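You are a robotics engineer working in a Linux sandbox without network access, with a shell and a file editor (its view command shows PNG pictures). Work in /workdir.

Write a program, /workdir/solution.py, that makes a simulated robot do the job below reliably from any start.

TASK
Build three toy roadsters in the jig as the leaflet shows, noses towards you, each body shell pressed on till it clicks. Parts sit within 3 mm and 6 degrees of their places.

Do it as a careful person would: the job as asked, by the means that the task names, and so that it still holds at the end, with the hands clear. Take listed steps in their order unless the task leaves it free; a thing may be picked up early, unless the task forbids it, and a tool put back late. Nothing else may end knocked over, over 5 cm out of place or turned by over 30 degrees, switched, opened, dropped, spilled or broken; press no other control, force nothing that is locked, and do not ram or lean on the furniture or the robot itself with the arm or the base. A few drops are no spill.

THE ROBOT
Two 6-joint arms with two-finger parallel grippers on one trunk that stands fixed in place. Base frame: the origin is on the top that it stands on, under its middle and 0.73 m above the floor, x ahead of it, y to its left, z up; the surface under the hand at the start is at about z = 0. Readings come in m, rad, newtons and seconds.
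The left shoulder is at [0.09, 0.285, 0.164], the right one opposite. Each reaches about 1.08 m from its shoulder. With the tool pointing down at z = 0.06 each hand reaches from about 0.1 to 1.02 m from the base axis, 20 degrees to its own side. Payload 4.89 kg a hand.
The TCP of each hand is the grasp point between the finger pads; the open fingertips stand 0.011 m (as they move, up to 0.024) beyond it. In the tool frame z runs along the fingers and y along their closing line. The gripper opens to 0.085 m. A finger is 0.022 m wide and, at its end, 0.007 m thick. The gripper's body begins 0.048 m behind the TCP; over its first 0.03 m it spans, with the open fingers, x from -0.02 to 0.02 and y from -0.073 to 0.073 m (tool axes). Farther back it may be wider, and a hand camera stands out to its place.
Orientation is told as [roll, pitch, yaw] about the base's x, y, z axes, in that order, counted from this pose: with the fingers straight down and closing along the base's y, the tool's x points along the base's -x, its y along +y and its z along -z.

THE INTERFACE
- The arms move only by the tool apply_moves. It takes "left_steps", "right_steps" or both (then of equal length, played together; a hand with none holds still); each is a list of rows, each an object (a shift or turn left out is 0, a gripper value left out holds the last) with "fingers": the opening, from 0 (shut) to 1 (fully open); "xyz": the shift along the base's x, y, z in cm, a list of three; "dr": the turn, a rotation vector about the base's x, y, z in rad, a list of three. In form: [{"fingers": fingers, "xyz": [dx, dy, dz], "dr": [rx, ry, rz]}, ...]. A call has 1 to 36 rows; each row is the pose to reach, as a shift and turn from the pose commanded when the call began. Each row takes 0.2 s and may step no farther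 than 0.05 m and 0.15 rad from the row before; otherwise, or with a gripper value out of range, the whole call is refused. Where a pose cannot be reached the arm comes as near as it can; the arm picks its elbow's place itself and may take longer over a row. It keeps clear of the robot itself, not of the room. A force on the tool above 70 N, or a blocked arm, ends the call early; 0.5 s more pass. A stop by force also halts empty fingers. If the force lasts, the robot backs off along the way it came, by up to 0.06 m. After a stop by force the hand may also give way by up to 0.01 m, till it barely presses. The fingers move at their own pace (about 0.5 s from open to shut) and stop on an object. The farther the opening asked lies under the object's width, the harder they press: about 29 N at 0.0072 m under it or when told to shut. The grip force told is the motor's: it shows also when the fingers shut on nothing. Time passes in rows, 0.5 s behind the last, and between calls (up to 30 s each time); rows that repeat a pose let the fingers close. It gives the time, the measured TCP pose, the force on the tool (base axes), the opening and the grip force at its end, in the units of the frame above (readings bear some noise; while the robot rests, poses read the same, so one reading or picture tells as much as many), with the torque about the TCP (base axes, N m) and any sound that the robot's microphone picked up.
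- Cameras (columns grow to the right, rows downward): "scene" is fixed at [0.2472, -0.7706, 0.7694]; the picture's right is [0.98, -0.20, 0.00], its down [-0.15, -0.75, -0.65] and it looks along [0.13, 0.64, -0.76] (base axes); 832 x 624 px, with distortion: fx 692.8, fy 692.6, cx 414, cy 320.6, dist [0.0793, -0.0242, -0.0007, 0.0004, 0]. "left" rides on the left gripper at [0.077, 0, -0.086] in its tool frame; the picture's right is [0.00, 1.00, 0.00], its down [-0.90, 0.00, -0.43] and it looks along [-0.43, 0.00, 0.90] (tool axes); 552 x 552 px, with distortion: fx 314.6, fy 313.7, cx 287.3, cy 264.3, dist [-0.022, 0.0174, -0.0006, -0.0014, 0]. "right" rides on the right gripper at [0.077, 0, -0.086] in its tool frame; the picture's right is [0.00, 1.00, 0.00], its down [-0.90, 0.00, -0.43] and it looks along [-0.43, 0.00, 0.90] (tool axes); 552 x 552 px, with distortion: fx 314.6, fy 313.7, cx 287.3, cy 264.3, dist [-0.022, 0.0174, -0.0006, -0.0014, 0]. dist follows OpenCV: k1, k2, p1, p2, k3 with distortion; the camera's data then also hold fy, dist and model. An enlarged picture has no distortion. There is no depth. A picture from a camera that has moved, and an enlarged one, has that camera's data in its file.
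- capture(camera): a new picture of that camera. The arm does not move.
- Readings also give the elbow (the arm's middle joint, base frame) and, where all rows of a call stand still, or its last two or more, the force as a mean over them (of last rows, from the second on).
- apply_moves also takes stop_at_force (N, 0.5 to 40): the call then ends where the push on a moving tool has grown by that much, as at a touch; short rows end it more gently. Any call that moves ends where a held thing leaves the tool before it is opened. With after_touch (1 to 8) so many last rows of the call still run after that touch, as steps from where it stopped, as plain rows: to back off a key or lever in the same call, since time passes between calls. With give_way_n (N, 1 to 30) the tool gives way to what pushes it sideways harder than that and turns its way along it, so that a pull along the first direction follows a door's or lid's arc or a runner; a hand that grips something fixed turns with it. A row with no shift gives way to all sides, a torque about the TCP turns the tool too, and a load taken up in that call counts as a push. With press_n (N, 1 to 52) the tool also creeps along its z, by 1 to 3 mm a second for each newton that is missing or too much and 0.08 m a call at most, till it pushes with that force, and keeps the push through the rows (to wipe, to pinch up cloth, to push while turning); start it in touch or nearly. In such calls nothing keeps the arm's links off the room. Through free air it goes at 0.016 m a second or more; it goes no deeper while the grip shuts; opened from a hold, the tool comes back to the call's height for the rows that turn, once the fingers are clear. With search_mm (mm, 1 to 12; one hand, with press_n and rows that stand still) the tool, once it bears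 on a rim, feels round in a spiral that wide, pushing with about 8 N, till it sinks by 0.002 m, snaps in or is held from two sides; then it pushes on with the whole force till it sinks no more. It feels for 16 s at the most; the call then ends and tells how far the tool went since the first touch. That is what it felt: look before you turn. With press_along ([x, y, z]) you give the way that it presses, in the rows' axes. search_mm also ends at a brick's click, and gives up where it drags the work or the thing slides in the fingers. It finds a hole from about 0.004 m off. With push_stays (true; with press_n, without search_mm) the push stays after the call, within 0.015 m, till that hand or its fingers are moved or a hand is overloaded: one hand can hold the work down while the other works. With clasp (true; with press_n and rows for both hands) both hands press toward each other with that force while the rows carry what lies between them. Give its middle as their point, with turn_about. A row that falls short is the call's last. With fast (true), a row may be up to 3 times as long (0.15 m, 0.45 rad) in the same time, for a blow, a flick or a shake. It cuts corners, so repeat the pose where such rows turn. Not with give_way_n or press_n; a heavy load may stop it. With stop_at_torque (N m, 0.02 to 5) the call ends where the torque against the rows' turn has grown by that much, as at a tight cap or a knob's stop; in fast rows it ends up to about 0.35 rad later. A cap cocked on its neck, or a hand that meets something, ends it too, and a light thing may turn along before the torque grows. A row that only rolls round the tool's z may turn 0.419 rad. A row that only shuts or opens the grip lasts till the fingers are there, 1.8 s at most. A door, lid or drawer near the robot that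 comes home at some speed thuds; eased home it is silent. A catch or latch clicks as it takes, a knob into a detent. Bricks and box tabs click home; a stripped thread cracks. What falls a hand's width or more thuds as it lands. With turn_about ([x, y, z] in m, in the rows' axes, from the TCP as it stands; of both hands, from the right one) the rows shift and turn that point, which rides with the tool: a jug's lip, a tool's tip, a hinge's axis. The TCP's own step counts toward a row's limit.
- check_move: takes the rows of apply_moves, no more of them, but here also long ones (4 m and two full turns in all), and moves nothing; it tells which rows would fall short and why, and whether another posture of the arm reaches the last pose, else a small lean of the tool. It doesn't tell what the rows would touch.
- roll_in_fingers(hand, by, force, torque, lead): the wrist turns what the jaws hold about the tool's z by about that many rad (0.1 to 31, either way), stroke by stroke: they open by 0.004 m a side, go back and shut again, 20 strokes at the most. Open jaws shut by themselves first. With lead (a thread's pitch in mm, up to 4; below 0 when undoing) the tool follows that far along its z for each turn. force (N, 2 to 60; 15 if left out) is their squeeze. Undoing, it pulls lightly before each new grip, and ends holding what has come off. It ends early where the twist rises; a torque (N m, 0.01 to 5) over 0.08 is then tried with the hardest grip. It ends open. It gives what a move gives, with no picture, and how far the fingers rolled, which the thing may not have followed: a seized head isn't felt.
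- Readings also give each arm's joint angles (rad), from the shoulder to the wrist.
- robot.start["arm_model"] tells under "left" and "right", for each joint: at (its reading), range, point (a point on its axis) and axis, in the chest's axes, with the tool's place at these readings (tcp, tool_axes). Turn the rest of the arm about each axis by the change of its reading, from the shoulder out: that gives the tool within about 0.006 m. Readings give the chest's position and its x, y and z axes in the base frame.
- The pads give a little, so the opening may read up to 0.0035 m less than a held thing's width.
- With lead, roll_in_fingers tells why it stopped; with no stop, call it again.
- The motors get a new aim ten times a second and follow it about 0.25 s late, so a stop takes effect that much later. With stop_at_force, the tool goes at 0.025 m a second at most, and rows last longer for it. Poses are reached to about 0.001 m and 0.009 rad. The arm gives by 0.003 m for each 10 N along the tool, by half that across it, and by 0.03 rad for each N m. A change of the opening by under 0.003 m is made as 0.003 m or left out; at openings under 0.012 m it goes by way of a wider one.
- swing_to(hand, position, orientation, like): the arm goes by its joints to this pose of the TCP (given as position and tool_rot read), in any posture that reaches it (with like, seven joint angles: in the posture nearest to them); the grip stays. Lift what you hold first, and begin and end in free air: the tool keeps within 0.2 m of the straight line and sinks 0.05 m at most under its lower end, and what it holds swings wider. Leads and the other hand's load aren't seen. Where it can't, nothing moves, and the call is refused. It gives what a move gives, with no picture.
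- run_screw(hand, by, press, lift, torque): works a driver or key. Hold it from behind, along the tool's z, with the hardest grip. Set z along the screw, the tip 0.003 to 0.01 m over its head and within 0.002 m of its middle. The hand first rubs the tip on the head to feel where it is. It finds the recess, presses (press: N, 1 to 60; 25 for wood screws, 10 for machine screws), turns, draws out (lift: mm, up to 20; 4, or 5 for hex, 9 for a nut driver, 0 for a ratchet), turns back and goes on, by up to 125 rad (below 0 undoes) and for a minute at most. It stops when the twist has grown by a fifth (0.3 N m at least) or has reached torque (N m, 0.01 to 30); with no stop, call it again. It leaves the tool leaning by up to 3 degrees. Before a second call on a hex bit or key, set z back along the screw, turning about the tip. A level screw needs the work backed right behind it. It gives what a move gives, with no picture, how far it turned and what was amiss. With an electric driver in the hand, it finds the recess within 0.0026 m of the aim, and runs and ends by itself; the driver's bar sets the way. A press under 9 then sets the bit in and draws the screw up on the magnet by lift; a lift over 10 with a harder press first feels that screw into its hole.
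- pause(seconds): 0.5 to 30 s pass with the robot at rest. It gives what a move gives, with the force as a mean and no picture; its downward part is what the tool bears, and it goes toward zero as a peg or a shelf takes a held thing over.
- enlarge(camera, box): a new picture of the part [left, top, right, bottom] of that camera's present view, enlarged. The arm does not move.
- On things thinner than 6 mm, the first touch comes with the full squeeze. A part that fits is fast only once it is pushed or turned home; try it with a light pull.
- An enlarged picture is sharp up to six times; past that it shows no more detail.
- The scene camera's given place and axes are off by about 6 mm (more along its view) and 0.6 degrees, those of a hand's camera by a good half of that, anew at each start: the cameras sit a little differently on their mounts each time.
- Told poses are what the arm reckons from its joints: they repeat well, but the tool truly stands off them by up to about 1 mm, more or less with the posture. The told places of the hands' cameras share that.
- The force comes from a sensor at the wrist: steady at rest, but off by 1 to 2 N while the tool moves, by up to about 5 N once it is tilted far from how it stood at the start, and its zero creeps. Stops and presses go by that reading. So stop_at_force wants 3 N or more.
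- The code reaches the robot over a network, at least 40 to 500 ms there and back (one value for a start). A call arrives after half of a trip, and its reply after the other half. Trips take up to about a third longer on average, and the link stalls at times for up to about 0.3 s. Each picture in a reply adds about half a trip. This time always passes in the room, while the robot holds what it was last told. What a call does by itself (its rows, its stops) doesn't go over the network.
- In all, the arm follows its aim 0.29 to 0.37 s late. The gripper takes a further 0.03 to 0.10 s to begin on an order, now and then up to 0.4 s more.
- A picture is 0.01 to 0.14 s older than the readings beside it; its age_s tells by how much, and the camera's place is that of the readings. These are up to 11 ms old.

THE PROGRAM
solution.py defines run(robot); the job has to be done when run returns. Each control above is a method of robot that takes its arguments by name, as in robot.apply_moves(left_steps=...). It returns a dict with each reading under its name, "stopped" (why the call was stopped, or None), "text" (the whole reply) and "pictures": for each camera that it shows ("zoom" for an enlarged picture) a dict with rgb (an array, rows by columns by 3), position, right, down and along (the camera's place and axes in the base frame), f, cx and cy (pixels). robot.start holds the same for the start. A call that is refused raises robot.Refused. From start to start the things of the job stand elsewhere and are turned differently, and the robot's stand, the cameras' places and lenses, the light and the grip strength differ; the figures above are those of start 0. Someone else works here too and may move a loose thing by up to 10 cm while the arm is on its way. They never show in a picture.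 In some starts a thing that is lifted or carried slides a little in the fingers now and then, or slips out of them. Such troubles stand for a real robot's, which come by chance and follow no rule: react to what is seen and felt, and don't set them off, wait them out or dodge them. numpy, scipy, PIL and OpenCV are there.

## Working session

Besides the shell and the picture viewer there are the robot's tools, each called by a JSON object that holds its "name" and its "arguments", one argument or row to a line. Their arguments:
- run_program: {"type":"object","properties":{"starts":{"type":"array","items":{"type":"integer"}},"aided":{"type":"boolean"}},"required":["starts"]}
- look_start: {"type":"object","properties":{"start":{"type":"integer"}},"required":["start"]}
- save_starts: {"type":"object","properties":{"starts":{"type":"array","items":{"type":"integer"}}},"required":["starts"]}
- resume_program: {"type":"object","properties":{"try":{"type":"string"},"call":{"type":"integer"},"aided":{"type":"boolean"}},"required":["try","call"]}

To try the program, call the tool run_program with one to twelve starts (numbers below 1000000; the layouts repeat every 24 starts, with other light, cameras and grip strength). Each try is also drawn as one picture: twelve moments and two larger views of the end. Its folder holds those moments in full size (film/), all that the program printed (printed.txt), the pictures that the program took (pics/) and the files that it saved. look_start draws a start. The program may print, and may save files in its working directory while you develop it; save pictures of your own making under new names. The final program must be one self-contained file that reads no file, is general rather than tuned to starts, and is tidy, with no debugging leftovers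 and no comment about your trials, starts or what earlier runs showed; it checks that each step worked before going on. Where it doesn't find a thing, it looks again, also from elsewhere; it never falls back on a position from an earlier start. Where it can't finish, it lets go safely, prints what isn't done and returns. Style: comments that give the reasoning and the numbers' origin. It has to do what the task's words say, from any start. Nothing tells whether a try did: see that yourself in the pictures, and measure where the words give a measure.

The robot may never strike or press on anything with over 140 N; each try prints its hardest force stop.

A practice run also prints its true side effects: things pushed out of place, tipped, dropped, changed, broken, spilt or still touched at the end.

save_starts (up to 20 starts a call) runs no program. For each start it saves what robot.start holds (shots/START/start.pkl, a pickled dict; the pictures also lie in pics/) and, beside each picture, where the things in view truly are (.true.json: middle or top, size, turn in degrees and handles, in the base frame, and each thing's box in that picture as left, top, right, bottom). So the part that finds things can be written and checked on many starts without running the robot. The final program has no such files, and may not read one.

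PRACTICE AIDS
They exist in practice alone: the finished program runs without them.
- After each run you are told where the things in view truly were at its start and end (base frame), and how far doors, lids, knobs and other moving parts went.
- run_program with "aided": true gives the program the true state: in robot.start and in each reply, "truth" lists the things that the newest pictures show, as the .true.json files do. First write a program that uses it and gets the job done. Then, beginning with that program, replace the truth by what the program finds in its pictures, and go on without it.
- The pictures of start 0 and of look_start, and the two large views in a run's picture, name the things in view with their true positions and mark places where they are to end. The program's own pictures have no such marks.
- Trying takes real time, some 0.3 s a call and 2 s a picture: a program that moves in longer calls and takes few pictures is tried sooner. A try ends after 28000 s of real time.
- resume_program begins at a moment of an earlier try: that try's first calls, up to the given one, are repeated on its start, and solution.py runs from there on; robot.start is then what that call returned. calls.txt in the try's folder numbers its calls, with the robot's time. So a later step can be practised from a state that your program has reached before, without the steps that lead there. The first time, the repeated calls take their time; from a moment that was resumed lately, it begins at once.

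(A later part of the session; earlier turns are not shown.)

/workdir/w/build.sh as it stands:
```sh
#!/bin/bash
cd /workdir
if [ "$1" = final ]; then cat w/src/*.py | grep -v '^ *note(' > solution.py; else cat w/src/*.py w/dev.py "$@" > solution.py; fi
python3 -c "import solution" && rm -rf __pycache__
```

{"name": "run_program", "arguments": {
  "starts": [74,83,89,90,91,99],
  "aided": true
}}

```text
start 74: the program ran to its end; ended at 1138 s after 474 calls; force stops 0; side effects: none; picture: runs/037_start74/film.png
truly, at the start (base frame, m): roadster chassis middle [0.155, 0.148, 0.007], turned -58.0 degrees; wheel axle middle [0.493, 0.326, 0.013], turned -24.0 degrees; wheel axle middle [0.48, 0.297, 0.013], turned -24.0 degrees; seat tub middle [0.355, -0.232, 0.013], turned -9.0 degrees; roadster chassis middle [0.292, 0.188, 0.007], turned -109.0 degrees; wheel axle middle [0.467, 0.268, 0.013], turned -24.0 degrees; wheel axle middle [0.454, 0.238, 0.013], turned -24.0 degrees; seat tub middle [0.354, -0.405, 0.013], turned 18.0 degrees; roadster chassis middle [0.248, 0.329, 0.007], turned -59.0 degrees; wheel axle middle [0.441, 0.209, 0.013], turned -24.0 degrees; wheel axle middle [0.428, 0.18, 0.013], turned -24.0 degrees; seat tub middle [0.279, -0.493, 0.013], turned -78.0 degrees; body shell middle [0.235, -0.209, 0.015], turned -89.0 degrees; body shell middle [0.257, -0.294, 0.015], turned -111.0 degrees; body shell middle [0.241, -0.389, 0.015], turned -94.0 degrees; roadster leaflet middle [0.518, -0.377, 0.133], turned -83.0 degrees
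truly, at the end (base frame, m): roadster chassis middle [0.281, -0.03, 0.021], turned -90.0 degrees; wheel axle middle [0.249, 0.059, 0.018], turned -90.0 degrees; wheel axle middle [0.316, 0.059, 0.018], turned -90.0 degrees; seat tub middle [0.282, 0.059, 0.03], turned -90.0 degrees; wheel axle middle [0.25, -0.117, 0.018], turned -89.0 degrees; wheel axle middle [0.315, -0.118, 0.018], turned -92.0 degrees; seat tub middle [0.283, -0.117, 0.03], turned -91.0 degrees; roadster chassis middle [0.281, 0.058, 0.021], turned -90.0 degrees; wheel axle middle [0.316, -0.032, 0.018], turned -90.0 degrees; wheel axle middle [0.249, -0.031, 0.018], turned -90.0 degrees; seat tub middle [0.282, -0.031, 0.03], turned -90.0 degrees; body shell middle [0.281, -0.118, 0.031], turned -90.0 degrees; body shell middle [0.281, -0.03, 0.031], turned -90.0 degrees; body shell middle [0.281, 0.058, 0.031], turned -90.0 degrees
Trying again: the wheel axle slipped out of the fingers.
Trying again: the seat tub slipped out of the fingers.
Trying again: the body shell slipped out of the fingers.
Trying again: the body shell slipped out of the fingers.
Trying again: the body shell slipped out of the fingers.
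Three roadsters stand in the jig.
END 1138s sim, 1881s real

start 83: the program ran to its end; ended at 931 s after 406 calls; force stops 0; side effects: none; picture: runs/037_start83/film.png
truly, at the start (base frame, m): roadster chassis middle [0.252, 0.257, 0.007], turned -81.0 degrees; wheel axle middle [0.476, 0.378, 0.013], turned 15.0 degrees; wheel axle middle [0.484, 0.347, 0.013], turned 15.0 degrees; seat tub middle [0.361, -0.145, 0.013], turned -19.0 degrees; roadster chassis middle [0.258, 0.346, 0.007], turned -94.0 degrees; wheel axle middle [0.493, 0.316, 0.013], turned 15.0 degrees; wheel axle middle [0.501, 0.285, 0.013], turned 15.0 degrees; seat tub middle [0.36, -0.286, 0.013], turned 9.0 degrees; roadster chassis middle [0.234, 0.456, 0.007], turned -112.0 degrees; wheel axle middle [0.509, 0.254, 0.013], turned 15.0 degrees; wheel axle middle [0.517, 0.223, 0.013], turned 15.0 degrees; seat tub middle [0.134, -0.288, 0.013], turned -89.0 degrees; body shell middle [0.17, -0.113, 0.015], turned -111.0 degrees; body shell middle [0.258, -0.211, 0.015], turned -90.0 degrees; body shell middle [0.264, -0.279, 0.015], turned -91.0 degrees; roadster leaflet middle [0.509, -0.286, 0.133], turned -91.0 degrees
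truly, at the end (base frame, m): wheel axle middle [0.315, 0.07, 0.018], turned -90.0 degrees; wheel axle middle [0.315, -0.018, 0.018], turned -90.0 degrees; seat tub middle [0.282, -0.019, 0.03], turned -90.0 degrees; roadster chassis middle [0.282, 0.07, 0.021], turned -90.0 degrees; wheel axle middle [0.249, -0.018, 0.018], turned -90.0 degrees; wheel axle middle [0.25, 0.071, 0.018], turned -88.0 degrees; seat tub middle [0.283, 0.071, 0.03], turned -90.0 degrees; roadster chassis middle [0.282, 0.158, 0.021], turned -90.0 degrees; wheel axle middle [0.25, 0.158, 0.018], turned -90.0 degrees; wheel axle middle [0.316, 0.159, 0.018], turned -90.0 degrees; seat tub middle [0.283, 0.158, 0.03], turned -90.0 degrees; body shell middle [0.282, 0.07, 0.031], turned -90.0 degrees; body shell middle [0.281, -0.018, 0.031], turned -90.0 degrees; body shell middle [0.282, 0.158, 0.031], turned -89.0 degrees
Trying again: the chassis slipped out of the fingers.
Trying again: the fingers did not get hold of the chassis as planned.
Trying again: the chassis slipped out of the fingers.
Trying again: the seat tub slipped out of the fingers.
Trying again: the seat tub slipped out of the fingers.
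Three roadsters stand in the jig.
END 931s sim, 1545s real

start 89: the program ran to its end; ended at 1420 s after 599 calls; force stops 0; side effects: none; picture: runs/037_start89/film.png
truly, at the start (base frame, m): roadster chassis middle [0.258, 0.264, 0.007], turned -74.0 degrees; wheel axle middle [0.437, 0.393, 0.013], turned -27.0 degrees; wheel axle middle [0.423, 0.364, 0.013], turned -27.0 degrees; seat tub middle [0.37, -0.139, 0.013], turned 8.0 degrees; roadster chassis middle [0.13, 0.28, 0.007], turned -87.0 degrees; wheel axle middle [0.408, 0.336, 0.013], turned -27.0 degrees; wheel axle middle [0.393, 0.307, 0.013], turned -27.0 degrees; seat tub middle [0.365, -0.249, 0.013], turned 5.0 degrees; roadster chassis middle [0.248, 0.426, 0.007], turned -57.0 degrees; wheel axle middle [0.379, 0.279, 0.013], turned -27.0 degrees; wheel axle middle [0.364, 0.25, 0.013], turned -27.0 degrees; seat tub middle [0.128, -0.289, 0.013], turned -97.0 degrees; body shell middle [0.225, -0.122, 0.015], turned -95.0 degrees; body shell middle [0.248, -0.208, 0.015], turned -97.0 degrees; body shell middle [0.243, -0.289, 0.015], turned -94.0 degrees; roadster leaflet middle [0.56, -0.242, 0.133], turned -73.0 degrees
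truly, at the end (base frame, m): roadster chassis middle [0.281, -0.018, 0.021], turned -90.0 degrees; wheel axle middle [0.25, 0.157, 0.018], turned -90.0 degrees; wheel axle middle [0.316, 0.158, 0.018], turned -90.0 degrees; seat tub middle [0.283, 0.07, 0.03], turned -90.0 degrees; wheel axle middle [0.25, 0.069, 0.018], turned -90.0 degrees; wheel axle middle [0.25, -0.018, 0.018], turned -90.0 degrees; seat tub middle [0.283, -0.018, 0.03], turned -89.0 degrees; roadster chassis middle [0.282, 0.07, 0.021], turned -90.0 degrees; wheel axle middle [0.316, 0.07, 0.018], turned 90.0 degrees; wheel axle middle [0.316, -0.018, 0.018], turned -90.0 degrees; seat tub middle [0.283, 0.158, 0.03], turned -90.0 degrees; body shell middle [0.282, 0.158, 0.031], turned -90.0 degrees; body shell middle [0.281, -0.018, 0.031], turned -90.0 degrees; body shell middle [0.282, 0.07, 0.031], turned -90.0 degrees
Trying again: the fingers did not get hold of the chassis as planned.
Trying again: the wheel axle slipped out of the fingers.
Trying again: the seat tub slipped out of the fingers.
Trying again: the seat tub slipped out of the fingers.
Trying again: the body shell slipped out of the fingers.
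Trying again: the body shell slipped out of the fingers.
Trying again: the body shell is not where it was seen.
Trying again: the body shell is not where it was seen.
Three roadsters stand in the jig.
END 1420s sim, 2426s real

start 90: the program ran to its end; ended at 1501 s after 549 calls; force stops 0; side effects: none; picture: runs/037_start90/film.png
truly, at the start (base frame, m): roadster chassis middle [0.179, 0.135, 0.007], turned -63.0 degrees; wheel axle middle [0.37, 0.293, 0.013], turned 11.0 degrees; seat tub middle [0.389, -0.157, 0.013], turned -24.0 degrees; roadster chassis middle [0.256, 0.244, 0.007], turned -87.0 degrees; wheel axle middle [0.376, 0.261, 0.013], turned 11.0 degrees; wheel axle middle [0.382, 0.23, 0.013], turned 11.0 degrees; seat tub middle [0.374, -0.353, 0.013], turned -24.0 degrees; roadster chassis middle [0.214, 0.309, 0.007], turned -86.0 degrees; wheel axle middle [0.388, 0.198, 0.013], turned 11.0 degrees; wheel axle middle [0.394, 0.167, 0.013], turned 11.0 degrees; seat tub middle [0.325, -0.48, 0.013], turned -106.0 degrees; body shell middle [0.144, -0.187, 0.015], turned -106.0 degrees; body shell middle [0.269, -0.272, 0.015], turned -85.0 degrees; body shell middle [0.256, -0.35, 0.015], turned -77.0 degrees; roadster leaflet middle [0.558, -0.283, 0.133], turned -91.0 degrees; axle rack middle [0.379, 0.246, 0.004], turned -79.0 degrees
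truly, at the end (base frame, m): roadster chassis middle [0.281, -0.031, 0.021], turned -90.0 degrees; wheel axle middle [0.315, -0.119, 0.018], turned -91.0 degrees; wheel axle middle [0.315, 0.058, 0.018], turned -90.0 degrees; seat tub middle [0.283, -0.031, 0.03], turned -90.0 degrees; wheel axle middle [0.315, -0.03, 0.018], turned -90.0 degrees; wheel axle middle [0.25, -0.119, 0.018], turned 90.0 degrees; seat tub middle [0.283, -0.118, 0.03], turned -90.0 degrees; wheel axle middle [0.25, -0.03, 0.018], turned -90.0 degrees; wheel axle middle [0.249, 0.058, 0.018], turned 87.0 degrees; seat tub middle [0.282, 0.058, 0.03], turned -91.0 degrees; body shell middle [0.281, -0.119, 0.031], turned -90.0 degrees; body shell middle [0.281, -0.031, 0.031], turned -90.0 degrees; body shell middle [0.281, 0.058, 0.031], turned -91.0 degrees
Trying again: the fingers did not get hold of the chassis as planned.
Trying again: the chassis slipped out of the fingers.
Trying again: the chassis slipped out of the fingers.
Trying again: the wheel axle slipped out of the fingers.
Trying again: the wheel axle slipped out of the fingers.
Trying again: the seat tub slipped out of the fingers.
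Trying again: the seat tub slipped out of the fingers.
Trying again: the body shell slipped out of the fingers.
Three roadsters stand in the jig.
END 1501s sim, 2513s real

start 91: the program ran to its end; ended at 1202 s after 483 calls; force stops 0; side effects: none; picture: runs/037_start91/film.png
truly, at the start (base frame, m): roadster chassis middle [0.188, 0.196, 0.007], turned -84.0 degrees; wheel axle middle [0.484, 0.342, 0.013], turned -26.0 degrees; wheel axle middle [0.47, 0.313, 0.013], turned -26.0 degrees; seat tub middle [0.292, -0.174, 0.013], turned -13.0 degrees; roadster chassis middle [0.141, 0.278, 0.007], turned -93.0 degrees; wheel axle middle [0.456, 0.284, 0.013], turned -26.0 degrees; wheel axle middle [0.442, 0.255, 0.013], turned -26.0 degrees; seat tub middle [0.337, -0.357, 0.013], turned 18.0 degrees; roadster chassis middle [0.211, 0.379, 0.007], turned -74.0 degrees; wheel axle middle [0.428, 0.227, 0.013], turned -26.0 degrees; wheel axle middle [0.414, 0.198, 0.013], turned -26.0 degrees; seat tub middle [0.25, -0.423, 0.013], turned -110.0 degrees; body shell middle [0.267, -0.259, 0.015], turned -89.0 degrees; roadster leaflet middle [0.538, -0.255, 0.133], turned -102.0 degrees; axle rack middle [0.449, 0.27, 0.004], turned -116.0 degrees
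truly, at the end (base frame, m): wheel axle middle [0.315, 0.018, 0.018], turned -90.0 degrees; wheel axle middle [0.315, -0.069, 0.018], turned -90.0 degrees; seat tub middle [0.283, 0.019, 0.03], turned -90.0 degrees; wheel axle middle [0.315, 0.108, 0.018], turned -91.0 degrees; wheel axle middle [0.249, 0.11, 0.018], turned -90.0 degrees; seat tub middle [0.283, -0.069, 0.03], turned -90.0 degrees; roadster chassis middle [0.281, 0.02, 0.021], turned -90.0 degrees; wheel axle middle [0.25, -0.069, 0.018], turned -91.0 degrees; wheel axle middle [0.25, 0.019, 0.018], turned -89.0 degrees; seat tub middle [0.282, 0.109, 0.03], turned -90.0 degrees; body shell middle [0.281, -0.068, 0.031], turned -89.0 degrees; body shell middle [0.281, 0.02, 0.031], turned -90.0 degrees; body shell middle [0.281, 0.108, 0.031], turned -90.0 degrees
Trying again: the chassis slipped out of the fingers.
Trying again: the chassis slipped out of the fingers.
Trying again: the wheel axle slipped out of the fingers.
Trying again: the wheel axle slipped out of the fingers.
Trying again: the seat tub slipped out of the fingers.
Trying again: the seat tub slipped out of the fingers.
Trying again: the body shell slipped out of the fingers.
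Three roadsters stand in the jig.
END 1202s sim, 2053s real

start 99: the program ran to its end; ended at 876 s after 382 calls; force stops 0; side effects: none; picture: runs/037_start99/film.png
truly, at the start (base frame, m): roadster chassis middle [0.189, 0.205, 0.007], turned -83.0 degrees; wheel axle middle [0.466, 0.354, 0.013], turned 1.0 degrees; wheel axle middle [0.467, 0.323, 0.013], turned 1.0 degrees; seat tub middle [0.367, -0.194, 0.013], turned 3.0 degrees; roadster chassis middle [0.352, 0.2, 0.007], turned -96.0 degrees; wheel axle middle [0.467, 0.291, 0.013], turned 1.0 degrees; wheel axle middle [0.468, 0.259, 0.013], turned 1.0 degrees; seat tub middle [0.338, -0.355, 0.013], turned -10.0 degrees; roadster chassis middle [0.352, 0.281, 0.007], turned -68.0 degrees; wheel axle middle [0.469, 0.227, 0.013], turned 1.0 degrees; wheel axle middle [0.47, 0.195, 0.013], turned 1.0 degrees; seat tub middle [0.28, -0.445, 0.013], turned -114.0 degrees; body shell middle [0.255, -0.18, 0.015], turned -93.0 degrees; body shell middle [0.248, -0.25, 0.015], turned -85.0 degrees; body shell middle [0.235, -0.328, 0.015], turned -85.0 degrees; roadster leaflet middle [0.549, -0.331, 0.133], turned -103.0 degrees
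truly, at the end (base frame, m): wheel axle middle [0.315, -0.067, 0.018], turned -90.0 degrees; wheel axle middle [0.315, 0.02, 0.018], turned -90.0 degrees; seat tub middle [0.282, 0.02, 0.03], turned -91.0 degrees; roadster chassis middle [0.281, -0.068, 0.021], turned -90.0 degrees; wheel axle middle [0.249, 0.02, 0.018], turned -91.0 degrees; wheel axle middle [0.25, -0.068, 0.018], turned -90.0 degrees; seat tub middle [0.282, -0.068, 0.03], turned -89.0 degrees; roadster chassis middle [0.281, 0.02, 0.021], turned -91.0 degrees; wheel axle middle [0.315, 0.108, 0.018], turned -90.0 degrees; wheel axle middle [0.249, 0.108, 0.018], turned -90.0 degrees; seat tub middle [0.282, 0.108, 0.03], turned -90.0 degrees; body shell middle [0.281, -0.068, 0.031], turned -91.0 degrees; body shell middle [0.281, 0.02, 0.031], turned -91.0 degrees; body shell middle [0.282, 0.108, 0.031], turned -90.0 degrees
Trying again: the wheel axle slipped out of the fingers.
Trying again: the seat tub slipped out of the fingers.
Trying again: there is no way to the jig with the seat tub.
Three roadsters stand in the jig.
END 876s sim, 1454s real
```

```bash
cd /workdir; grep -B9 -A12 "no way to the jig" runs/037_start99/notes.txt | cut -c1-200; echo ======; grep -B5 -A4 "not where it was" runs/037_start89/notes.txt | cut -c1-200; grep -hE "grip .*57\.0 .*\] .* \[|laid" runs/037_*/notes.txt | cut -c1-150
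```

```text
[125 c271 605s] grip  right 0.86 pinch 0 [18.8 -0.0 179.0] 39.00 [279.0 -445.5 -0.2 0.0 0.0 -24.0] 
[126 c274 613s] locate [0.82, 0.0] seat tub [279.0 -445.6 0.2 -0.0 0.1 -23.9] [0.0 -0.0 0.4 -0.1 0.1 0.1] TRUE [280, -445, 13] y-24 t0
[127 c277 620s] closed  27.20 [0.6 0.1 -0.4 0.0 0.1 -0.3] [-0.2, -0.3, 3.3] 22.70 
[128 c278 620s] held [0.88] stayed 0.88 [0.3 -0.1 -0.0 -0.1 0.3 0.4] 0.89 [0.5 -0.1 0.1 -0.2 0.2 0.4] 27.20 TRUE [280, -446, 13] y-23 t0
  check: right hand would fall short: row 25, 26, 27, 28 (row 25: joint 6 at its end (1 is at the shoulder); short by 0.015 m and 7.435 rad; another posture of the arm r
  check: right hand would fall short: row 26, 27, 28, 29 (row 26: joint 6 at its end (1 is at the shoulder); short by 0.012 m and 7.453 rad; another posture of the arm r
  check: right hand would fall short: row 25, 26, 27, 28, 29, 30, 31, 32, 33, 34 (row 25: joint 6 at its end (1 is at the shoulder); short by 0.004 m and 1.1 rad; anothe
  check: right hand would fall short: row 26, 27, 28, 29, 30 (row 26: joint 6 at its end (1 is at the shoulder); short by 0.008 m and 5.899 rad; another posture of the a
  check: right hand would fall short: row 27, 28, 29, 30, 31, 32, 33 (row 27: joint 6 at its end (1 is at the shoulder); short by 0.015 m and 7.435 rad; another posture 
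[129 c283 620s] TROUBLE  seat tub of roadster 3 there is no way to the jig with the seat tub 
  check: right hand would fall short: row 25, 26, 27, 28 (row 25: the arm would meet the robot's body; short by 0.002 m and 1.99 rad; another posture of the arm reaches 
  check: right hand would fall short: row 25, 26, 27, 28 (row 25: the arm would meet the robot's body; short by 0.003 m and 1.885 rad; another posture of the arm reaches
  check: right hand would fall short: row 25, 26, 27, 28, 29, 30, 31, 32, 33 (row 25: joint 6 at its end (1 is at the shoulder); short by 0.004 m and 1.1 rad; another po
  check: right hand would fall short: row 26, 27, 28, 29 (row 26: the arm would meet the robot's body; short by 0.004 m and 1.868 rad; another posture of the arm reaches
[130 c291 639s] laid  [370.5 -240.2 0.5 -0.1 0.0 -23.1] 0.08 hand 11.69 
[131 c296 648s] survey  hell0.85 hell0.84  tub0.83 hell0.74 
[132 c302 668s] stray0 [0.85, 0.83] 1 TRUE [371, -240, 13] y-23 t0
[133 c302 668s] stray [0.73, 0.91] seat tub [370.0 -240.0 0.0] 0.77 [370.7 -240.2 1.2 0.9 -0.2 -23.2] TRUE [371, -240, 13] y-23 t0
[134 c305 694s] survey  hell0.83 hell0.80  tub0.79 hell0.74 
[135 c311 714s] stray0 [0.0, 0.0] 0 
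[136 c311 714s] stray [0.0, 0.0] seat tub [284.2 -447.9 0.0] 
[137 c311 714s] grip  right -0.80 pinch 0 [0.0 0.0 0.0] 39.00 [370.9 -240.8 0.3 0.1 -0.0 -23.0] 
======
[202 c456 1028s] survey   
[203 c461 1042s] survey   
[204 c466 1054s] survey  hell0.53 
[205 c466 1054s] grip  left 1.61 pinch 0 [18.8 -0.0 179.0] 55.60 [271.2 -96.9 -0.1 -0.0 -0.2 -171.1] 
[206 c470 1063s] locate [0.38, 0.21] body shell [272.4 -97.1 0.0 0.1 0.0 11.3] [-1.1 0.4 0.1 -0.1 -0.3 -177.6] TRUE [237, -106, 12] y-168 t172
[207 c470 1063s] TROUBLE  body shell of roadster 3 the body shell is not where it was seen 
[208 c475 1071s] survey  hell0.51 
[209 c481 1078s] stray0 [0.42, 0.72] 1 TRUE [237, -106, 12] y-168 t172
[210 c481 1078s] stray [0.78, 0.8] body shell [266.3 -97.2 0.0] 0.76 [282.5 -18.0 15.9 -0.2 0.3 -0.3] TRUE [281, -18, 31] y0 t0
[211 c481 1078s] grip  right 0.87 pinch 8 [-85.9 0.0 158.2] 15.00 [239.6 -105.2 28.1 178.0 17.9 -13.9] 
--
[224 c527 1226s] survey   
[225 c532 1240s] survey   
[226 c537 1256s] survey  hell0.54 
[227 c539 1264s] grip  left 0.80 pinch 0 [0.0 0.0 0.0] 55.60 [187.6 -226.6 -0.6 0.2 -0.0 17.4] 
[228 c543 1271s] locate [0.41] body shell [192.1 -225.6 -0.0 0.1 -0.1 -163.5] [4.7 -0.4 0.6 -0.0 0.4 179.1] TRUE [189, -229, 12] y-164 t172
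[229 c543 1271s] TROUBLE  body shell of roadster 3 the body shell is not where it was seen 
[230 c548 1280s] survey  hell0.54 
[231 c554 1290s] stray0 [0.35, 0.88] 1 TRUE [189, -229, 12] y-164 t172
[232 c554 1290s] stray [0.63, 0.93] body shell [187.9 -227.5 0.0] 0.61 [189.9 -228.3 28.1 177.2 24.9 -7.6] TRUE [189, -229, 12] y-164 t172
[233 c554 1290s] grip  right 0.95 pinch 1 [0.0 42.0 0.0] 55.60 [189.9 -228.3 28.1 177.2 24.9 -7.6] 
[130 c281 590s] laid  [277.7 180.1 27.1 -3.9 168.7 0.4] 168.69 hand 18.56 
[134 c292 608s] grip  left -0.76 pinch 1 [0.0 57.0 -0.0] 40.00 [278.4 180.5 23.4 178.9 2.8 17.6] 
[137 c302 655s] laid  [280.4 180.0 36.5 -74.7 -32.2 -115.2] 65.85 hand 57.12 
[169 c379 892s] laid  [459.9 -59.8 51.6 64.8 32.8 -112.7] 59.81 hand 63.43 
[145 c322 707s] laid  [430.3 29.9 0.5 -0.1 0.0 -48.6] 0.09 hand 0.11 
[214 c491 1132s] laid  [250.5 -180.0 51.9 -74.9 22.2 129.6] 60.03 hand 63.20 
[236 c564 1334s] laid  [219.9 -239.8 58.2 91.3 -23.0 126.0] 71.88 hand 66.12 
[107 c244 715s] laid  [430.0 30.3 9.4 -0.3 -0.0 69.7] 0.29 hand 24.70 
[174 c384 1033s] laid  [279.7 180.0 0.3 -0.1 0.2 -5.4] 0.25 hand 0.29 
[228 c495 1333s] laid  [250.3 210.1 53.7 -103.4 4.6 142.4] 71.98 hand 67.90 
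[235 c516 1406s] laid  [249.9 239.9 58.6 -69.7 -45.7 -96.2] 71.81 hand 66.18 
[46 c118 349s] laid  [280.0 239.9 0.0 0.2 0.0 0.3] 0.21 hand 11.80 
[209 c447 1107s] laid  [279.7 -210.4 1.1 0.0 -0.0 -0.9] 0.04 hand 0.23 
[130 c291 639s] laid  [370.5 -240.2 0.5 -0.1 0.0 -23.1] 0.08 hand 11.69 
```

```bash
cd /workdir; w/build.sh final; awk 'length>100' solution.py; grep -n "note(\|six(\|truth" solution.py; wc -l solution.py; python3 -m pyflakes solution.py 2>&1 | head; cp solution.py w/final_candidate_3.py; rm -rf w/src_038; cp -r w/src w/src_038
```

```text
1882 solution.py
python3.13: No module named pyflakes
```

{"name": "run_program", "arguments": {
  "starts": [124,125,126,127,128,129,130,131,132,133,134,135]
}}

```text
start 124: the program ran to its end; ended at 659 s after 312 calls; force stops 0; side effects: none; picture: runs/038_start124/film.png
truly, at the start (base frame, m): roadster chassis middle [0.272, 0.26, 0.007], turned -93.0 degrees; wheel axle middle [0.486, 0.345, 0.013], turned -18.0 degrees; wheel axle middle [0.476, 0.314, 0.013], turned -18.0 degrees; seat tub middle [0.439, -0.124, 0.013], turned 10.0 degrees; roadster chassis middle [0.179, 0.331, 0.007], turned -76.0 degrees; wheel axle middle [0.466, 0.284, 0.013], turned -18.0 degrees; wheel axle middle [0.456, 0.253, 0.013], turned -18.0 degrees; seat tub middle [0.365, -0.167, 0.013], turned 28.0 degrees; roadster chassis middle [0.233, 0.433, 0.007], turned -77.0 degrees; wheel axle middle [0.446, 0.223, 0.013], turned -18.0 degrees; wheel axle middle [0.436, 0.193, 0.013], turned -18.0 degrees; seat tub middle [0.373, -0.314, 0.013], turned -93.0 degrees; body shell middle [0.147, -0.095, 0.015], turned -99.0 degrees; body shell middle [0.147, -0.188, 0.015], turned -87.0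 degrees; body shell middle [0.193, -0.295, 0.015], turned -93.0 degrees; roadster leaflet middle [0.598, -0.223, 0.133], turned -97.0 degrees
truly, at the end (base frame, m): wheel axle middle [0.25, 0.069, 0.018], turned -90.0 degrees; wheel axle middle [0.316, 0.157, 0.018], turned -90.0 degrees; seat tub middle [0.283, 0.157, 0.03], turned -90.0 degrees; wheel axle middle [0.25, 0.158, 0.018], turned -89.0 degrees; wheel axle middle [0.249, -0.018, 0.018], turned -90.0 degrees; seat tub middle [0.283, 0.069, 0.03], turned -90.0 degrees; roadster chassis middle [0.281, 0.07, 0.021], turned -90.0 degrees; wheel axle middle [0.316, 0.069, 0.018], turned -90.0 degrees; wheel axle middle [0.316, -0.018, 0.018], turned -90.0 degrees; seat tub middle [0.283, -0.017, 0.03], turned -90.0 degrees; body shell middle [0.281, -0.018, 0.031], turned -90.0 degrees; body shell middle [0.281, 0.07, 0.031], turned -90.0 degrees; body shell middle [0.281, 0.158, 0.031], turned -91.0 degrees
Trying again: the fingers did not get hold of the body shell as planned.
Three roadsters stand in the jig.

start 125: the program ran to its end; ended at 737 s after 337 calls; force stops 0; side effects: none; picture: runs/038_start125/film.png
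truly, at the start (base frame, m): roadster chassis middle [0.174, 0.245, 0.007], turned -59.0 degrees; wheel axle middle [0.437, 0.408, 0.013], turned -11.0 degrees; wheel axle middle [0.431, 0.377, 0.013], turned -11.0 degrees; seat tub middle [0.36, -0.159, 0.013], turned 20.0 degrees; roadster chassis middle [0.29, 0.337, 0.007], turned -73.0 degrees; wheel axle middle [0.425, 0.345, 0.013], turned -11.0 degrees; wheel axle middle [0.419, 0.314, 0.013], turned -11.0 degrees; seat tub middle [0.358, -0.261, 0.013], turned 7.0 degrees; roadster chassis middle [0.256, 0.415, 0.007], turned -88.0 degrees; wheel axle middle [0.413, 0.282, 0.013], turned -11.0 degrees; wheel axle middle [0.407, 0.251, 0.013], turned -11.0 degrees; seat tub middle [0.331, -0.358, 0.013], turned -105.0 degrees; body shell middle [0.249, -0.197, 0.015], turned -84.0 degrees; body shell middle [0.189, -0.279, 0.015], turned -105.0 degrees; axle rack middle [0.422, 0.33, 0.004], turned -101.0 degrees; roadster leaflet middle [0.575, -0.274, 0.133], turned -106.0 degrees
truly, at the end (base frame, m): wheel axle middle [0.25, 0.158, 0.018], turned -90.0 degrees; wheel axle middle [0.316, 0.158, 0.018], turned -90.0 degrees; seat tub middle [0.282, 0.071, 0.03], turned -90.0 degrees; roadster chassis middle [0.281, 0.07, 0.021], turned -90.0 degrees; wheel axle middle [0.25, 0.07, 0.018], turned -90.0 degrees; wheel axle middle [0.249, -0.017, 0.018], turned -90.0 degrees; seat tub middle [0.283, 0.158, 0.03], turned -90.0 degrees; roadster chassis middle [0.281, 0.158, 0.021], turned -90.0 degrees; wheel axle middle [0.316, -0.018, 0.018], turned -90.0 degrees; wheel axle middle [0.316, 0.07, 0.018], turned -90.0 degrees; seat tub middle [0.282, -0.018, 0.03], turned -89.0 degrees; body shell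 middle [0.281, 0.07, 0.031], turned -89.0 degrees; body shell middle [0.281, -0.018, 0.031], turned -89.0 degrees; body shell middle [0.281, 0.158, 0.031], turned -90.0 degrees
Trying again: the fingers met something beside the chassis.
Trying again: the wheel axle slipped out of the fingers.
Three roadsters stand in the jig.

start 126: the program ran to its end; ended at 600 s after 299 calls; force stops 0; side effects: none; picture: runs/038_start126/film.png
truly, at the start (base frame, m): roadster chassis middle [0.171, 0.264, 0.007], turned -96.0 degrees; wheel axle middle [0.428, 0.388, 0.013], turned -15.0 degrees; wheel axle middle [0.42, 0.357, 0.013], turned -15.0 degrees; seat tub middle [0.39, -0.079, 0.013], turned -13.0 degrees; roadster chassis middle [0.217, 0.336, 0.007], turned -104.0 degrees; wheel axle middle [0.412, 0.326, 0.013], turned -15.0 degrees; wheel axle middle [0.404, 0.295, 0.013], turned -15.0 degrees; seat tub middle [0.375, -0.272, 0.013], turned 26.0 degrees; roadster chassis middle [0.232, 0.45, 0.007], turned -116.0 degrees; wheel axle middle [0.395, 0.264, 0.013], turned -15.0 degrees; wheel axle middle [0.387, 0.233, 0.013], turned -15.0 degrees; seat tub middle [0.126, -0.265, 0.013], turned -96.0 degrees; body shell middle [0.166, -0.118, 0.015], turned -94.0 degrees; body shell middle [0.253, -0.195, 0.015], turned -95.0 degrees; body shell middle [0.252, -0.285, 0.015], turned -80.0 degrees; roadster leaflet middle [0.569, -0.284, 0.133], turned -95.0 degrees
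truly, at the end (base frame, m): wheel axle middle [0.249, 0.158, 0.018], turned -90.0 degrees; wheel axle middle [0.315, 0.158, 0.018], turned -90.0 degrees; seat tub middle [0.282, 0.07, 0.03], turned -90.0 degrees; roadster chassis middle [0.282, 0.158, 0.021], turned -90.0 degrees; wheel axle middle [0.315, 0.07, 0.018], turned -90.0 degrees; wheel axle middle [0.249, 0.07, 0.018], turned -90.0 degrees; seat tub middle [0.282, -0.018, 0.03], turned -90.0 degrees; roadster chassis middle [0.282, 0.07, 0.021], turned -90.0 degrees; wheel axle middle [0.249, -0.018, 0.018], turned -90.0 degrees; wheel axle middle [0.315, -0.017, 0.018], turned -90.0 degrees; seat tub middle [0.283, 0.159, 0.03], turned -90.0 degrees; body shell middle [0.282, 0.07, 0.031], turned -90.0 degrees; body shell middle [0.281, -0.018, 0.031], turned -90.0 degrees; body shell middle [0.282, 0.158, 0.031], turned -90.0 degrees
Three roadsters stand in the jig.

start 127: the program ran to its end; ended at 682 s after 313 calls; force stops 0; side effects: none; picture: runs/038_start127/film.png
truly, at the start (base frame, m): roadster chassis middle [0.127, 0.159, 0.007], turned -66.0 degrees; wheel axle middle [0.421, 0.281, 0.013], turned 33.0 degrees; wheel axle middle [0.439, 0.254, 0.013], turned 33.0 degrees; seat tub middle [0.323, -0.258, 0.013], turned 2.0 degrees; roadster chassis middle [0.316, 0.247, 0.007], turned -87.0 degrees; wheel axle middle [0.456, 0.228, 0.013], turned 33.0 degrees; wheel axle middle [0.474, 0.201, 0.013], turned 33.0 degrees; seat tub middle [0.362, -0.354, 0.013], turned 8.0 degrees; roadster chassis middle [0.2, 0.319, 0.007], turned -90.0 degrees; wheel axle middle [0.491, 0.174, 0.013], turned 33.0 degrees; wheel axle middle [0.509, 0.147, 0.013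], turned 33.0 degrees; seat tub middle [0.361, -0.456, 0.013], turned -99.0 degrees; body shell middle [0.22, -0.216, 0.015], turned -99.0 degrees; body shell middle [0.201, -0.297, 0.015], turned -81.0 degrees; body shell middle [0.261, -0.384, 0.015], turned -78.0 degrees; roadster leaflet middle [0.574, -0.336, 0.133], turned -75.0 degrees
truly, at the end (base frame, m): roadster chassis middle [0.281, -0.031, 0.021], turned -90.0 degrees; wheel axle middle [0.315, -0.118, 0.018], turned -90.0 degrees; wheel axle middle [0.249, -0.118, 0.018], turned -90.0 degrees; seat tub middle [0.282, 0.058, 0.03], turned -90.0 degrees; wheel axle middle [0.249, 0.058, 0.018], turned -90.0 degrees; wheel axle middle [0.249, -0.031, 0.018], turned -90.0 degrees; seat tub middle [0.282, -0.118, 0.03], turned -90.0 degrees; wheel axle middle [0.315, 0.058, 0.018], turned -90.0 degrees; wheel axle middle [0.315, -0.031, 0.018], turned -90.0 degrees; seat tub middle [0.282, -0.031, 0.03], turned -90.0 degrees; body shell middle [0.281, -0.118, 0.031], turned -90.0 degrees; body shell middle [0.281, -0.031, 0.031], turned -90.0 degrees; body shell middle [0.281, 0.058, 0.031], turned -90.0 degrees
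Three roadsters stand in the jig.

start 128: the program ran to its end; ended at 656 s after 319 calls; force stops 0; side effects: none; picture: runs/038_start128/film.png
truly, at the start (base frame, m): roadster chassis middle [0.16, 0.254, 0.007], turned -72.0 degrees; wheel axle middle [0.485, 0.312, 0.013], turned 19.0 degrees; wheel axle middle [0.495, 0.281, 0.013], turned 19.0 degrees; seat tub middle [0.37, -0.089, 0.013], turned -34.0 degrees; roadster chassis middle [0.332, 0.273, 0.007], turned -131.0 degrees; wheel axle middle [0.505, 0.251, 0.013], turned 19.0 degrees; wheel axle middle [0.516, 0.221, 0.013], turned 19.0 degrees; seat tub middle [0.351, -0.222, 0.013], turned -26.0 degrees; roadster chassis middle [0.39, 0.434, 0.007], turned -107.0 degrees; wheel axle middle [0.526, 0.191, 0.013], turned 19.0 degrees; wheel axle middle [0.537, 0.16, 0.013], turned 19.0 degrees; seat tub middle [0.194, -0.371, 0.013], turned -123.0 degrees; body shell middle [0.228, -0.126, 0.015], turned -78.0 degrees; body shell middle [0.24, -0.2, 0.015], turned -92.0 degrees; body shell middle [0.246, -0.271, 0.015], turned -88.0 degrees; roadster leaflet middle [0.564, -0.249, 0.133], turned -99.0 degrees
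truly, at the end (base frame, m): wheel axle middle [0.25, 0.071, 0.018], turned -90.0 degrees; wheel axle middle [0.249, -0.018, 0.018], turned -90.0 degrees; seat tub middle [0.282, -0.018, 0.03], turned -90.0 degrees; roadster chassis middle [0.281, -0.018, 0.021], turned -90.0 degrees; wheel axle middle [0.316, 0.158, 0.018], turned -90.0 degrees; wheel axle middle [0.315, -0.018, 0.018], turned -90.0 degrees; seat tub middle [0.282, 0.071, 0.03], turned -90.0 degrees; roadster chassis middle [0.282, 0.07, 0.021], turned -90.0 degrees; wheel axle middle [0.315, 0.07, 0.018], turned -90.0 degrees; wheel axle middle [0.249, 0.158, 0.018], turned -90.0 degrees; seat tub middle [0.282, 0.158, 0.03], turned -90.0 degrees; body shell middle [0.282, 0.07, 0.031], turned -90.0 degrees; body shell middle [0.281, -0.018, 0.031], turned -90.0 degrees; body shell middle [0.282, 0.158, 0.031], turned -90.0 degrees
Trying again: the fingers did not get hold of the chassis as planned.
Three roadsters stand in the jig.

start 129: the program ran to its end; ended at 585 s after 297 calls; force stops 0; side effects: none; picture: runs/038_start129/film.png
truly, at the start (base frame, m): roadster chassis middle [0.203, 0.246, 0.007], turned -66.0 degrees; wheel axle middle [0.501, 0.365, 0.013], turned 0.0 degrees; wheel axle middle [0.501, 0.333, 0.013], turned 0.0 degrees; seat tub middle [0.346, -0.124, 0.013], turned 15.0 degrees; roadster chassis middle [0.258, 0.331, 0.007], turned -97.0 degrees; wheel axle middle [0.501, 0.301, 0.013], turned 0.0 degrees; wheel axle middle [0.501, 0.269, 0.013], turned 0.0 degrees; seat tub middle [0.345, -0.236, 0.013], turned -11.0 degrees; roadster chassis middle [0.362, 0.429, 0.007], turned -90.0 degrees; wheel axle middle [0.501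, 0.237, 0.013], turned 0.0 degrees; wheel axle middle [0.501, 0.205, 0.013], turned 0.0 degrees; seat tub middle [0.328, -0.389, 0.013], turned -102.0 degrees; body shell middle [0.212, -0.104, 0.015], turned -92.0 degrees; body shell middle [0.218, -0.17, 0.015], turned -87.0 degrees; body shell middle [0.214, -0.276, 0.015], turned -101.0 degrees; roadster leaflet middle [0.562, -0.208, 0.133], turned -108.0 degrees
truly, at the end (base frame, m): roadster chassis middle [0.282, 0.07, 0.021], turned -90.0 degrees; wheel axle middle [0.25, 0.07, 0.018], turned -90.0 degrees; wheel axle middle [0.314, -0.018, 0.018], turned -90.0 degrees; seat tub middle [0.281, -0.018, 0.03], turned -90.0 degrees; roadster chassis middle [0.282, 0.158, 0.021], turned -90.0 degrees; wheel axle middle [0.248, -0.017, 0.018], turned -90.0 degrees; wheel axle middle [0.316, 0.07, 0.018], turned -90.0 degrees; seat tub middle [0.282, 0.07, 0.03], turned -90.0 degrees; roadster chassis middle [0.281, -0.018, 0.021], turned -90.0 degrees; wheel axle middle [0.316, 0.157, 0.018], turned -89.0 degrees; wheel axle middle [0.25, 0.157, 0.018], turned -90.0 degrees; seat tub middle [0.282, 0.157, 0.03], turned -90.0 degrees; body shell middle [0.282, 0.07, 0.031], turned -90.0 degrees; body shell middle [0.281, -0.018, 0.031], turned -90.0 degrees; body shell middle [0.282, 0.158, 0.031], turned -90.0 degrees
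Three roadsters stand in the jig.

start 130: the program ran to its end; ended at 690 s after 297 calls; force stops 0; side effects: none; picture: runs/038_start130/film.png
truly, at the start (base frame, m): roadster chassis middle [0.183, 0.161, 0.007], turned -103.0 degrees; wheel axle middle [0.422, 0.332, 0.013], turned -6.0 degrees; wheel axle middle [0.418, 0.3, 0.013], turned -6.0 degrees; seat tub middle [0.347, -0.232, 0.013], turned -1.0 degrees; wheel axle middle [0.414, 0.268, 0.013], turned -6.0 degrees; wheel axle middle [0.411, 0.236, 0.013], turned -6.0 degrees; seat tub middle [0.372, -0.397, 0.013], turned 23.0 degrees; roadster chassis middle [0.258, 0.349, 0.007], turned -78.0 degrees; wheel axle middle [0.407, 0.204, 0.013], turned -6.0 degrees; wheel axle middle [0.404, 0.173, 0.013], turned -6.0 degrees; seat tub middle [0.34, -0.497, 0.013], turned -76.0 degrees; body shell middle [0.192, -0.226, 0.015], turned -77.0 degrees; body shell middle [0.26, -0.306, 0.015], turned -89.0 degrees; body shell middle [0.262, -0.384, 0.015], turned -87.0 degrees; roadster leaflet middle [0.571, -0.365, 0.133], turned -103.0 degrees; axle rack middle [0.413, 0.253, 0.004], turned -96.0 degrees
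truly, at the end (base frame, m): roadster chassis middle [0.281, -0.031, 0.021], turned -90.0 degrees; wheel axle middle [0.315, -0.119, 0.018], turned -90.0 degrees; wheel axle middle [0.249, -0.119, 0.018], turned -90.0 degrees; seat tub middle [0.283, 0.058, 0.03], turned -90.0 degrees; roadster chassis middle [0.281, -0.119, 0.021], turned -90.0 degrees; wheel axle middle [0.316, -0.031, 0.018], turned -90.0 degrees; wheel axle middle [0.249, -0.03, 0.018], turned -91.0 degrees; seat tub middle [0.282, -0.03, 0.03], turned -90.0 degrees; wheel axle middle [0.316, 0.059, 0.018], turned -90.0 degrees; wheel axle middle [0.25, 0.058, 0.018], turned -90.0 degrees; seat tub middle [0.282, -0.118, 0.03], turned -90.0 degrees; body shell middle [0.281, -0.031, 0.031], turned -90.0 degrees; body shell middle [0.281, -0.119, 0.031], turned -90.0 degrees; body shell middle [0.282, 0.058, 0.031], turned -90.0 degrees
Three roadsters stand in the jig.

start 131: the program ran to its end; ended at 697 s after 297 calls; force stops 0; side effects: none; picture: runs/038_start131/film.png
truly, at the start (base frame, m): roadster chassis middle [0.252, 0.257, 0.007], turned -81.0 degrees; wheel axle middle [0.476, 0.378, 0.013], turned 15.0 degrees; wheel axle middle [0.484, 0.347, 0.013], turned 15.0 degrees; seat tub middle [0.361, -0.145, 0.013], turned -19.0 degrees; roadster chassis middle [0.257, 0.346, 0.007], turned -94.0 degrees; wheel axle middle [0.493, 0.316, 0.013], turned 15.0 degrees; wheel axle middle [0.501, 0.285, 0.013], turned 15.0 degrees; seat tub middle [0.36, -0.286, 0.013], turned 9.0 degrees; wheel axle middle [0.509, 0.254, 0.013], turned 15.0 degrees; wheel axle middle [0.517, 0.223, 0.013], turned 15.0 degrees; seat tub middle [0.134, -0.288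, 0.013], turned -89.0 degrees; body shell middle [0.17, -0.113, 0.015], turned -111.0 degrees; body shell middle [0.259, -0.211, 0.015], turned -90.0 degrees; body shell middle [0.264, -0.279, 0.015], turned -91.0 degrees; axle rack middle [0.497, 0.301, 0.004], turned -75.0 degrees; roadster leaflet middle [0.509, -0.285, 0.133], turned -91.0 degrees
truly, at the end (base frame, m): wheel axle middle [0.249, -0.018, 0.018], turned -90.0 degrees; wheel axle middle [0.315, -0.018, 0.018], turned -90.0 degrees; seat tub middle [0.282, -0.018, 0.03], turned -90.0 degrees; roadster chassis middle [0.281, 0.071, 0.021], turned -90.0 degrees; wheel axle middle [0.315, 0.07, 0.018], turned -90.0 degrees; wheel axle middle [0.25, 0.07, 0.018], turned -90.0 degrees; seat tub middle [0.283, 0.071, 0.03], turned -90.0 degrees; wheel axle middle [0.25, 0.158, 0.018], turned -90.0 degrees; wheel axle middle [0.316, 0.158, 0.018], turned -90.0 degrees; seat tub middle [0.283, 0.158, 0.03], turned -90.0 degrees; body shell middle [0.281, 0.07, 0.031], turned -90.0 degrees; body shell middle [0.281, -0.018, 0.031], turned -90.0 degrees; body shell middle [0.281, 0.158, 0.031], turned -90.0 degrees
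Three roadsters stand in the jig.

start 132: the program ran to its end; ended at 734 s after 330 calls; force stops 0; side effects: none; picture: runs/038_start132/film.png
truly, at the start (base frame, m): roadster chassis middle [0.225, 0.143, 0.007], turned -82.0 degrees; wheel axle middle [0.374, 0.328, 0.013], turned 15.0 degrees; wheel axle middle [0.382, 0.297, 0.013], turned 15.0 degrees; seat tub middle [0.326, -0.253, 0.013], turned -19.0 degrees; roadster chassis middle [0.121, 0.228, 0.007], turned -91.0 degrees; wheel axle middle [0.39, 0.266, 0.013], turned 15.0 degrees; wheel axle middle [0.399, 0.235, 0.013], turned 15.0 degrees; seat tub middle [0.405, -0.381, 0.013], turned -5.0 degrees; roadster chassis middle [0.198, 0.308, 0.007], turned -106.0 degrees; wheel axle middle [0.407, 0.204, 0.013], turned 15.0 degrees; wheel axle middle [0.415, 0.173, 0.013], turned 15.0 degrees; seat tub middle [0.255, -0.499, 0.013], turned -97.0 degrees; body shell middle [0.212, -0.212, 0.015], turned -97.0 degrees; body shell middle [0.186, -0.292, 0.015], turned -78.0 degrees; body shell middle [0.239, -0.384, 0.015], turned -88.0 degrees; roadster leaflet middle [0.567, -0.333, 0.133], turned -88.0 degrees
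truly, at the end (base frame, m): roadster chassis middle [0.281, -0.119, 0.021], turned -90.0 degrees; wheel axle middle [0.315, -0.031, 0.018], turned -90.0 degrees; wheel axle middle [0.315, -0.119, 0.018], turned -91.0 degrees; seat tub middle [0.283, -0.031, 0.03], turned -90.0 degrees; roadster chassis middle [0.281, -0.031, 0.021], turned -90.0 degrees; wheel axle middle [0.249, -0.118, 0.018], turned -90.0 degrees; wheel axle middle [0.25, -0.03, 0.018], turned -90.0 degrees; seat tub middle [0.283, -0.118, 0.03], turned -90.0 degrees; wheel axle middle [0.315, 0.057, 0.018], turned -90.0 degrees; wheel axle middle [0.249, 0.058, 0.018], turned -90.0 degrees; seat tub middle [0.282, 0.058, 0.03], turned -90.0 degrees; body shell middle [0.281, -0.119, 0.031], turned -90.0 degrees; body shell middle [0.281, -0.031, 0.031], turned -90.0 degrees; body shell middle [0.282, 0.058, 0.031], turned -90.0 degrees
Trying again: the chassis slipped out of the fingers.
Trying again: the body shell is not where it was seen.
Three roadsters stand in the jig.

start 133: the program ran to its end; ended at 585 s after 297 calls; force stops 0; side effects: none; picture: runs/038_start133/film.png
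truly, at the start (base frame, m): roadster chassis middle [0.246, 0.206, 0.007], turned -91.0 degrees; wheel axle middle [0.357, 0.349, 0.013], turned 0.0 degrees; wheel axle middle [0.357, 0.317, 0.013], turned 0.0 degrees; seat tub middle [0.356, -0.197, 0.013], turned -1.0 degrees; roadster chassis middle [0.118, 0.183, 0.007], turned -114.0 degrees; wheel axle middle [0.357, 0.285, 0.013], turned 0.0 degrees; wheel axle middle [0.357, 0.253, 0.013], turned 0.0 degrees; seat tub middle [0.361, -0.31, 0.013], turned 5.0 degrees; wheel axle middle [0.356, 0.221, 0.013], turned 0.0 degrees; wheel axle middle [0.356, 0.189, 0.013], turned 0.0 degrees; seat tub middle [0.324, -0.429, 0.013], turned -96.0 degrees; body shell middle [0.257, -0.168, 0.015], turned -77.0 degrees; body shell middle [0.266, -0.261, 0.015], turned -92.0 degrees; body shell middle [0.196, -0.338, 0.015], turned -90.0 degrees; roadster leaflet middle [0.516, -0.316, 0.133], turned -84.0 degrees; axle rack middle [0.357, 0.27, 0.004], turned -90.0 degrees
truly, at the end (base frame, m): roadster chassis middle [0.281, -0.068, 0.021], turned -90.0 degrees; wheel axle middle [0.249, -0.069, 0.018], turned -90.0 degrees; wheel axle middle [0.315, -0.068, 0.018], turned -90.0 degrees; seat tub middle [0.282, 0.02, 0.03], turned -90.0 degrees; roadster chassis middle [0.281, 0.02, 0.021], turned -90.0 degrees; wheel axle middle [0.316, 0.109, 0.018], turned -90.0 degrees; wheel axle middle [0.25, 0.108, 0.018], turned -90.0 degrees; seat tub middle [0.283, -0.068, 0.03], turned -90.0 degrees; wheel axle middle [0.315, 0.02, 0.018], turned -91.0 degrees; wheel axle middle [0.249, 0.02, 0.018], turned -90.0 degrees; seat tub middle [0.283, 0.109, 0.03], turned -90.0 degrees; body shell middle [0.281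, -0.068, 0.031], turned -90.0 degrees; body shell middle [0.281, 0.02, 0.031], turned -91.0 degrees; body shell middle [0.282, 0.108, 0.031], turned -90.0 degrees
Three roadsters stand in the jig.

start 134: the program ran to its end; ended at 834 s after 358 calls; force stops 0; side effects: none; picture: runs/038_start134/film.png
truly, at the start (base frame, m): roadster chassis middle [0.239, 0.163, 0.007], turned -82.0 degrees; wheel axle middle [0.398, 0.323, 0.013], turned -7.0 degrees; wheel axle middle [0.394, 0.292, 0.013], turned -7.0 degrees; seat tub middle [0.378, -0.226, 0.013], turned 13.0 degrees; roadster chassis middle [0.231, 0.233, 0.007], turned -102.0 degrees; wheel axle middle [0.39, 0.26, 0.013], turned -7.0 degrees; wheel axle middle [0.386, 0.228, 0.013], turned -7.0 degrees; seat tub middle [0.383, -0.376, 0.013], turned -10.0 degrees; roadster chassis middle [0.267, 0.354, 0.007], turned -119.0 degrees; wheel axle middle [0.382, 0.196, 0.013], turned -7.0 degrees; wheel axle middle [0.379, 0.165, 0.013], turned -7.0 degrees; seat tub middle [0.223, -0.493, 0.013], turned -70.0 degrees; body shell middle [0.244, -0.218, 0.015], turned -99.0 degrees; body shell middle [0.266, -0.306, 0.015], turned -92.0 degrees; body shell middle [0.262, -0.392, 0.015], turned -96.0 degrees; roadster leaflet middle [0.582, -0.329, 0.133], turned -74.0 degrees
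truly, at the end (base frame, m): wheel axle middle [0.249, -0.118, 0.018], turned -89.0 degrees; wheel axle middle [0.316, -0.03, 0.018], turned -90.0 degrees; seat tub middle [0.283, -0.03, 0.03], turned -90.0 degrees; roadster chassis middle [0.281, -0.03, 0.021], turned -90.0 degrees; wheel axle middle [0.315, 0.058, 0.018], turned -89.0 degrees; wheel axle middle [0.25, -0.03, 0.018], turned -90.0 degrees; seat tub middle [0.281, -0.119, 0.03], turned -90.0 degrees; wheel axle middle [0.315, -0.118, 0.018], turned -90.0 degrees; wheel axle middle [0.25, 0.058, 0.018], turned -90.0 degrees; seat tub middle [0.283, 0.059, 0.03], turned -90.0 degrees; body shell middle [0.281, -0.118, 0.031], turned -90.0 degrees; body shell middle [0.281, -0.03, 0.031], turned -90.0 degrees; body shell middle [0.282, 0.058, 0.031], turned -90.0 degrees
Trying again: the chassis slipped out of the fingers.
Trying again: the chassis slipped out of the fingers.
Three roadsters stand in the jig.

start 135: the program ran to its end; ended at 651 s after 306 calls; force stops 0; side effects: none; picture: runs/038_start135/film.png
truly, at the start (base frame, m): roadster chassis middle [0.216, 0.163, 0.007], turned -82.0 degrees; wheel axle middle [0.394, 0.335, 0.013], turned 1.0 degrees; wheel axle middle [0.394, 0.303, 0.013], turned 1.0 degrees; seat tub middle [0.415, -0.186, 0.013], turned 13.0 degrees; roadster chassis middle [0.235, 0.242, 0.007], turned -91.0 degrees; wheel axle middle [0.395, 0.271, 0.013], turned 1.0 degrees; wheel axle middle [0.395, 0.239, 0.013], turned 1.0 degrees; seat tub middle [0.442, -0.311, 0.013], turned 24.0 degrees; wheel axle middle [0.396, 0.207, 0.013], turned 1.0 degrees; wheel axle middle [0.396, 0.175, 0.013], turned 1.0 degrees; seat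 tub middle [0.334, -0.478, 0.013], turned -61.0 degrees; body shell middle [0.259, -0.226, 0.015], turned -78.0 degrees; body shell middle [0.258, -0.303, 0.015], turned -94.0 degrees; body shell middle [0.187, -0.384, 0.015], turned -92.0 degrees; roadster leaflet middle [0.609, -0.377, 0.133], turned -84.0 degrees; axle rack middle [0.395, 0.256, 0.004], turned -89.0 degrees
truly, at the end (base frame, m): wheel axle middle [0.249, -0.118, 0.018], turned -90.0 degrees; wheel axle middle [0.315, -0.118, 0.018], turned -90.0 degrees; seat tub middle [0.282, 0.058, 0.03], turned -90.0 degrees; roadster chassis middle [0.281, -0.03, 0.021], turned -90.0 degrees; wheel axle middle [0.249, 0.058, 0.018], turned -90.0 degrees; wheel axle middle [0.316, -0.031, 0.018], turned -90.0 degrees; seat tub middle [0.282, -0.118, 0.03], turned -91.0 degrees; wheel axle middle [0.315, 0.058, 0.018], turned -90.0 degrees; wheel axle middle [0.25, -0.031, 0.018], turned -90.0 degrees; seat tub middle [0.283, -0.031, 0.03], turned -90.0 degrees; body shell middle [0.281, -0.118, 0.031], turned -90.0 degrees; body shell middle [0.281, -0.03, 0.031], turned -90.0 degrees; body shell middle [0.281, 0.058, 0.031], turned -90.0 degrees
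Three roadsters stand in the jig.
```

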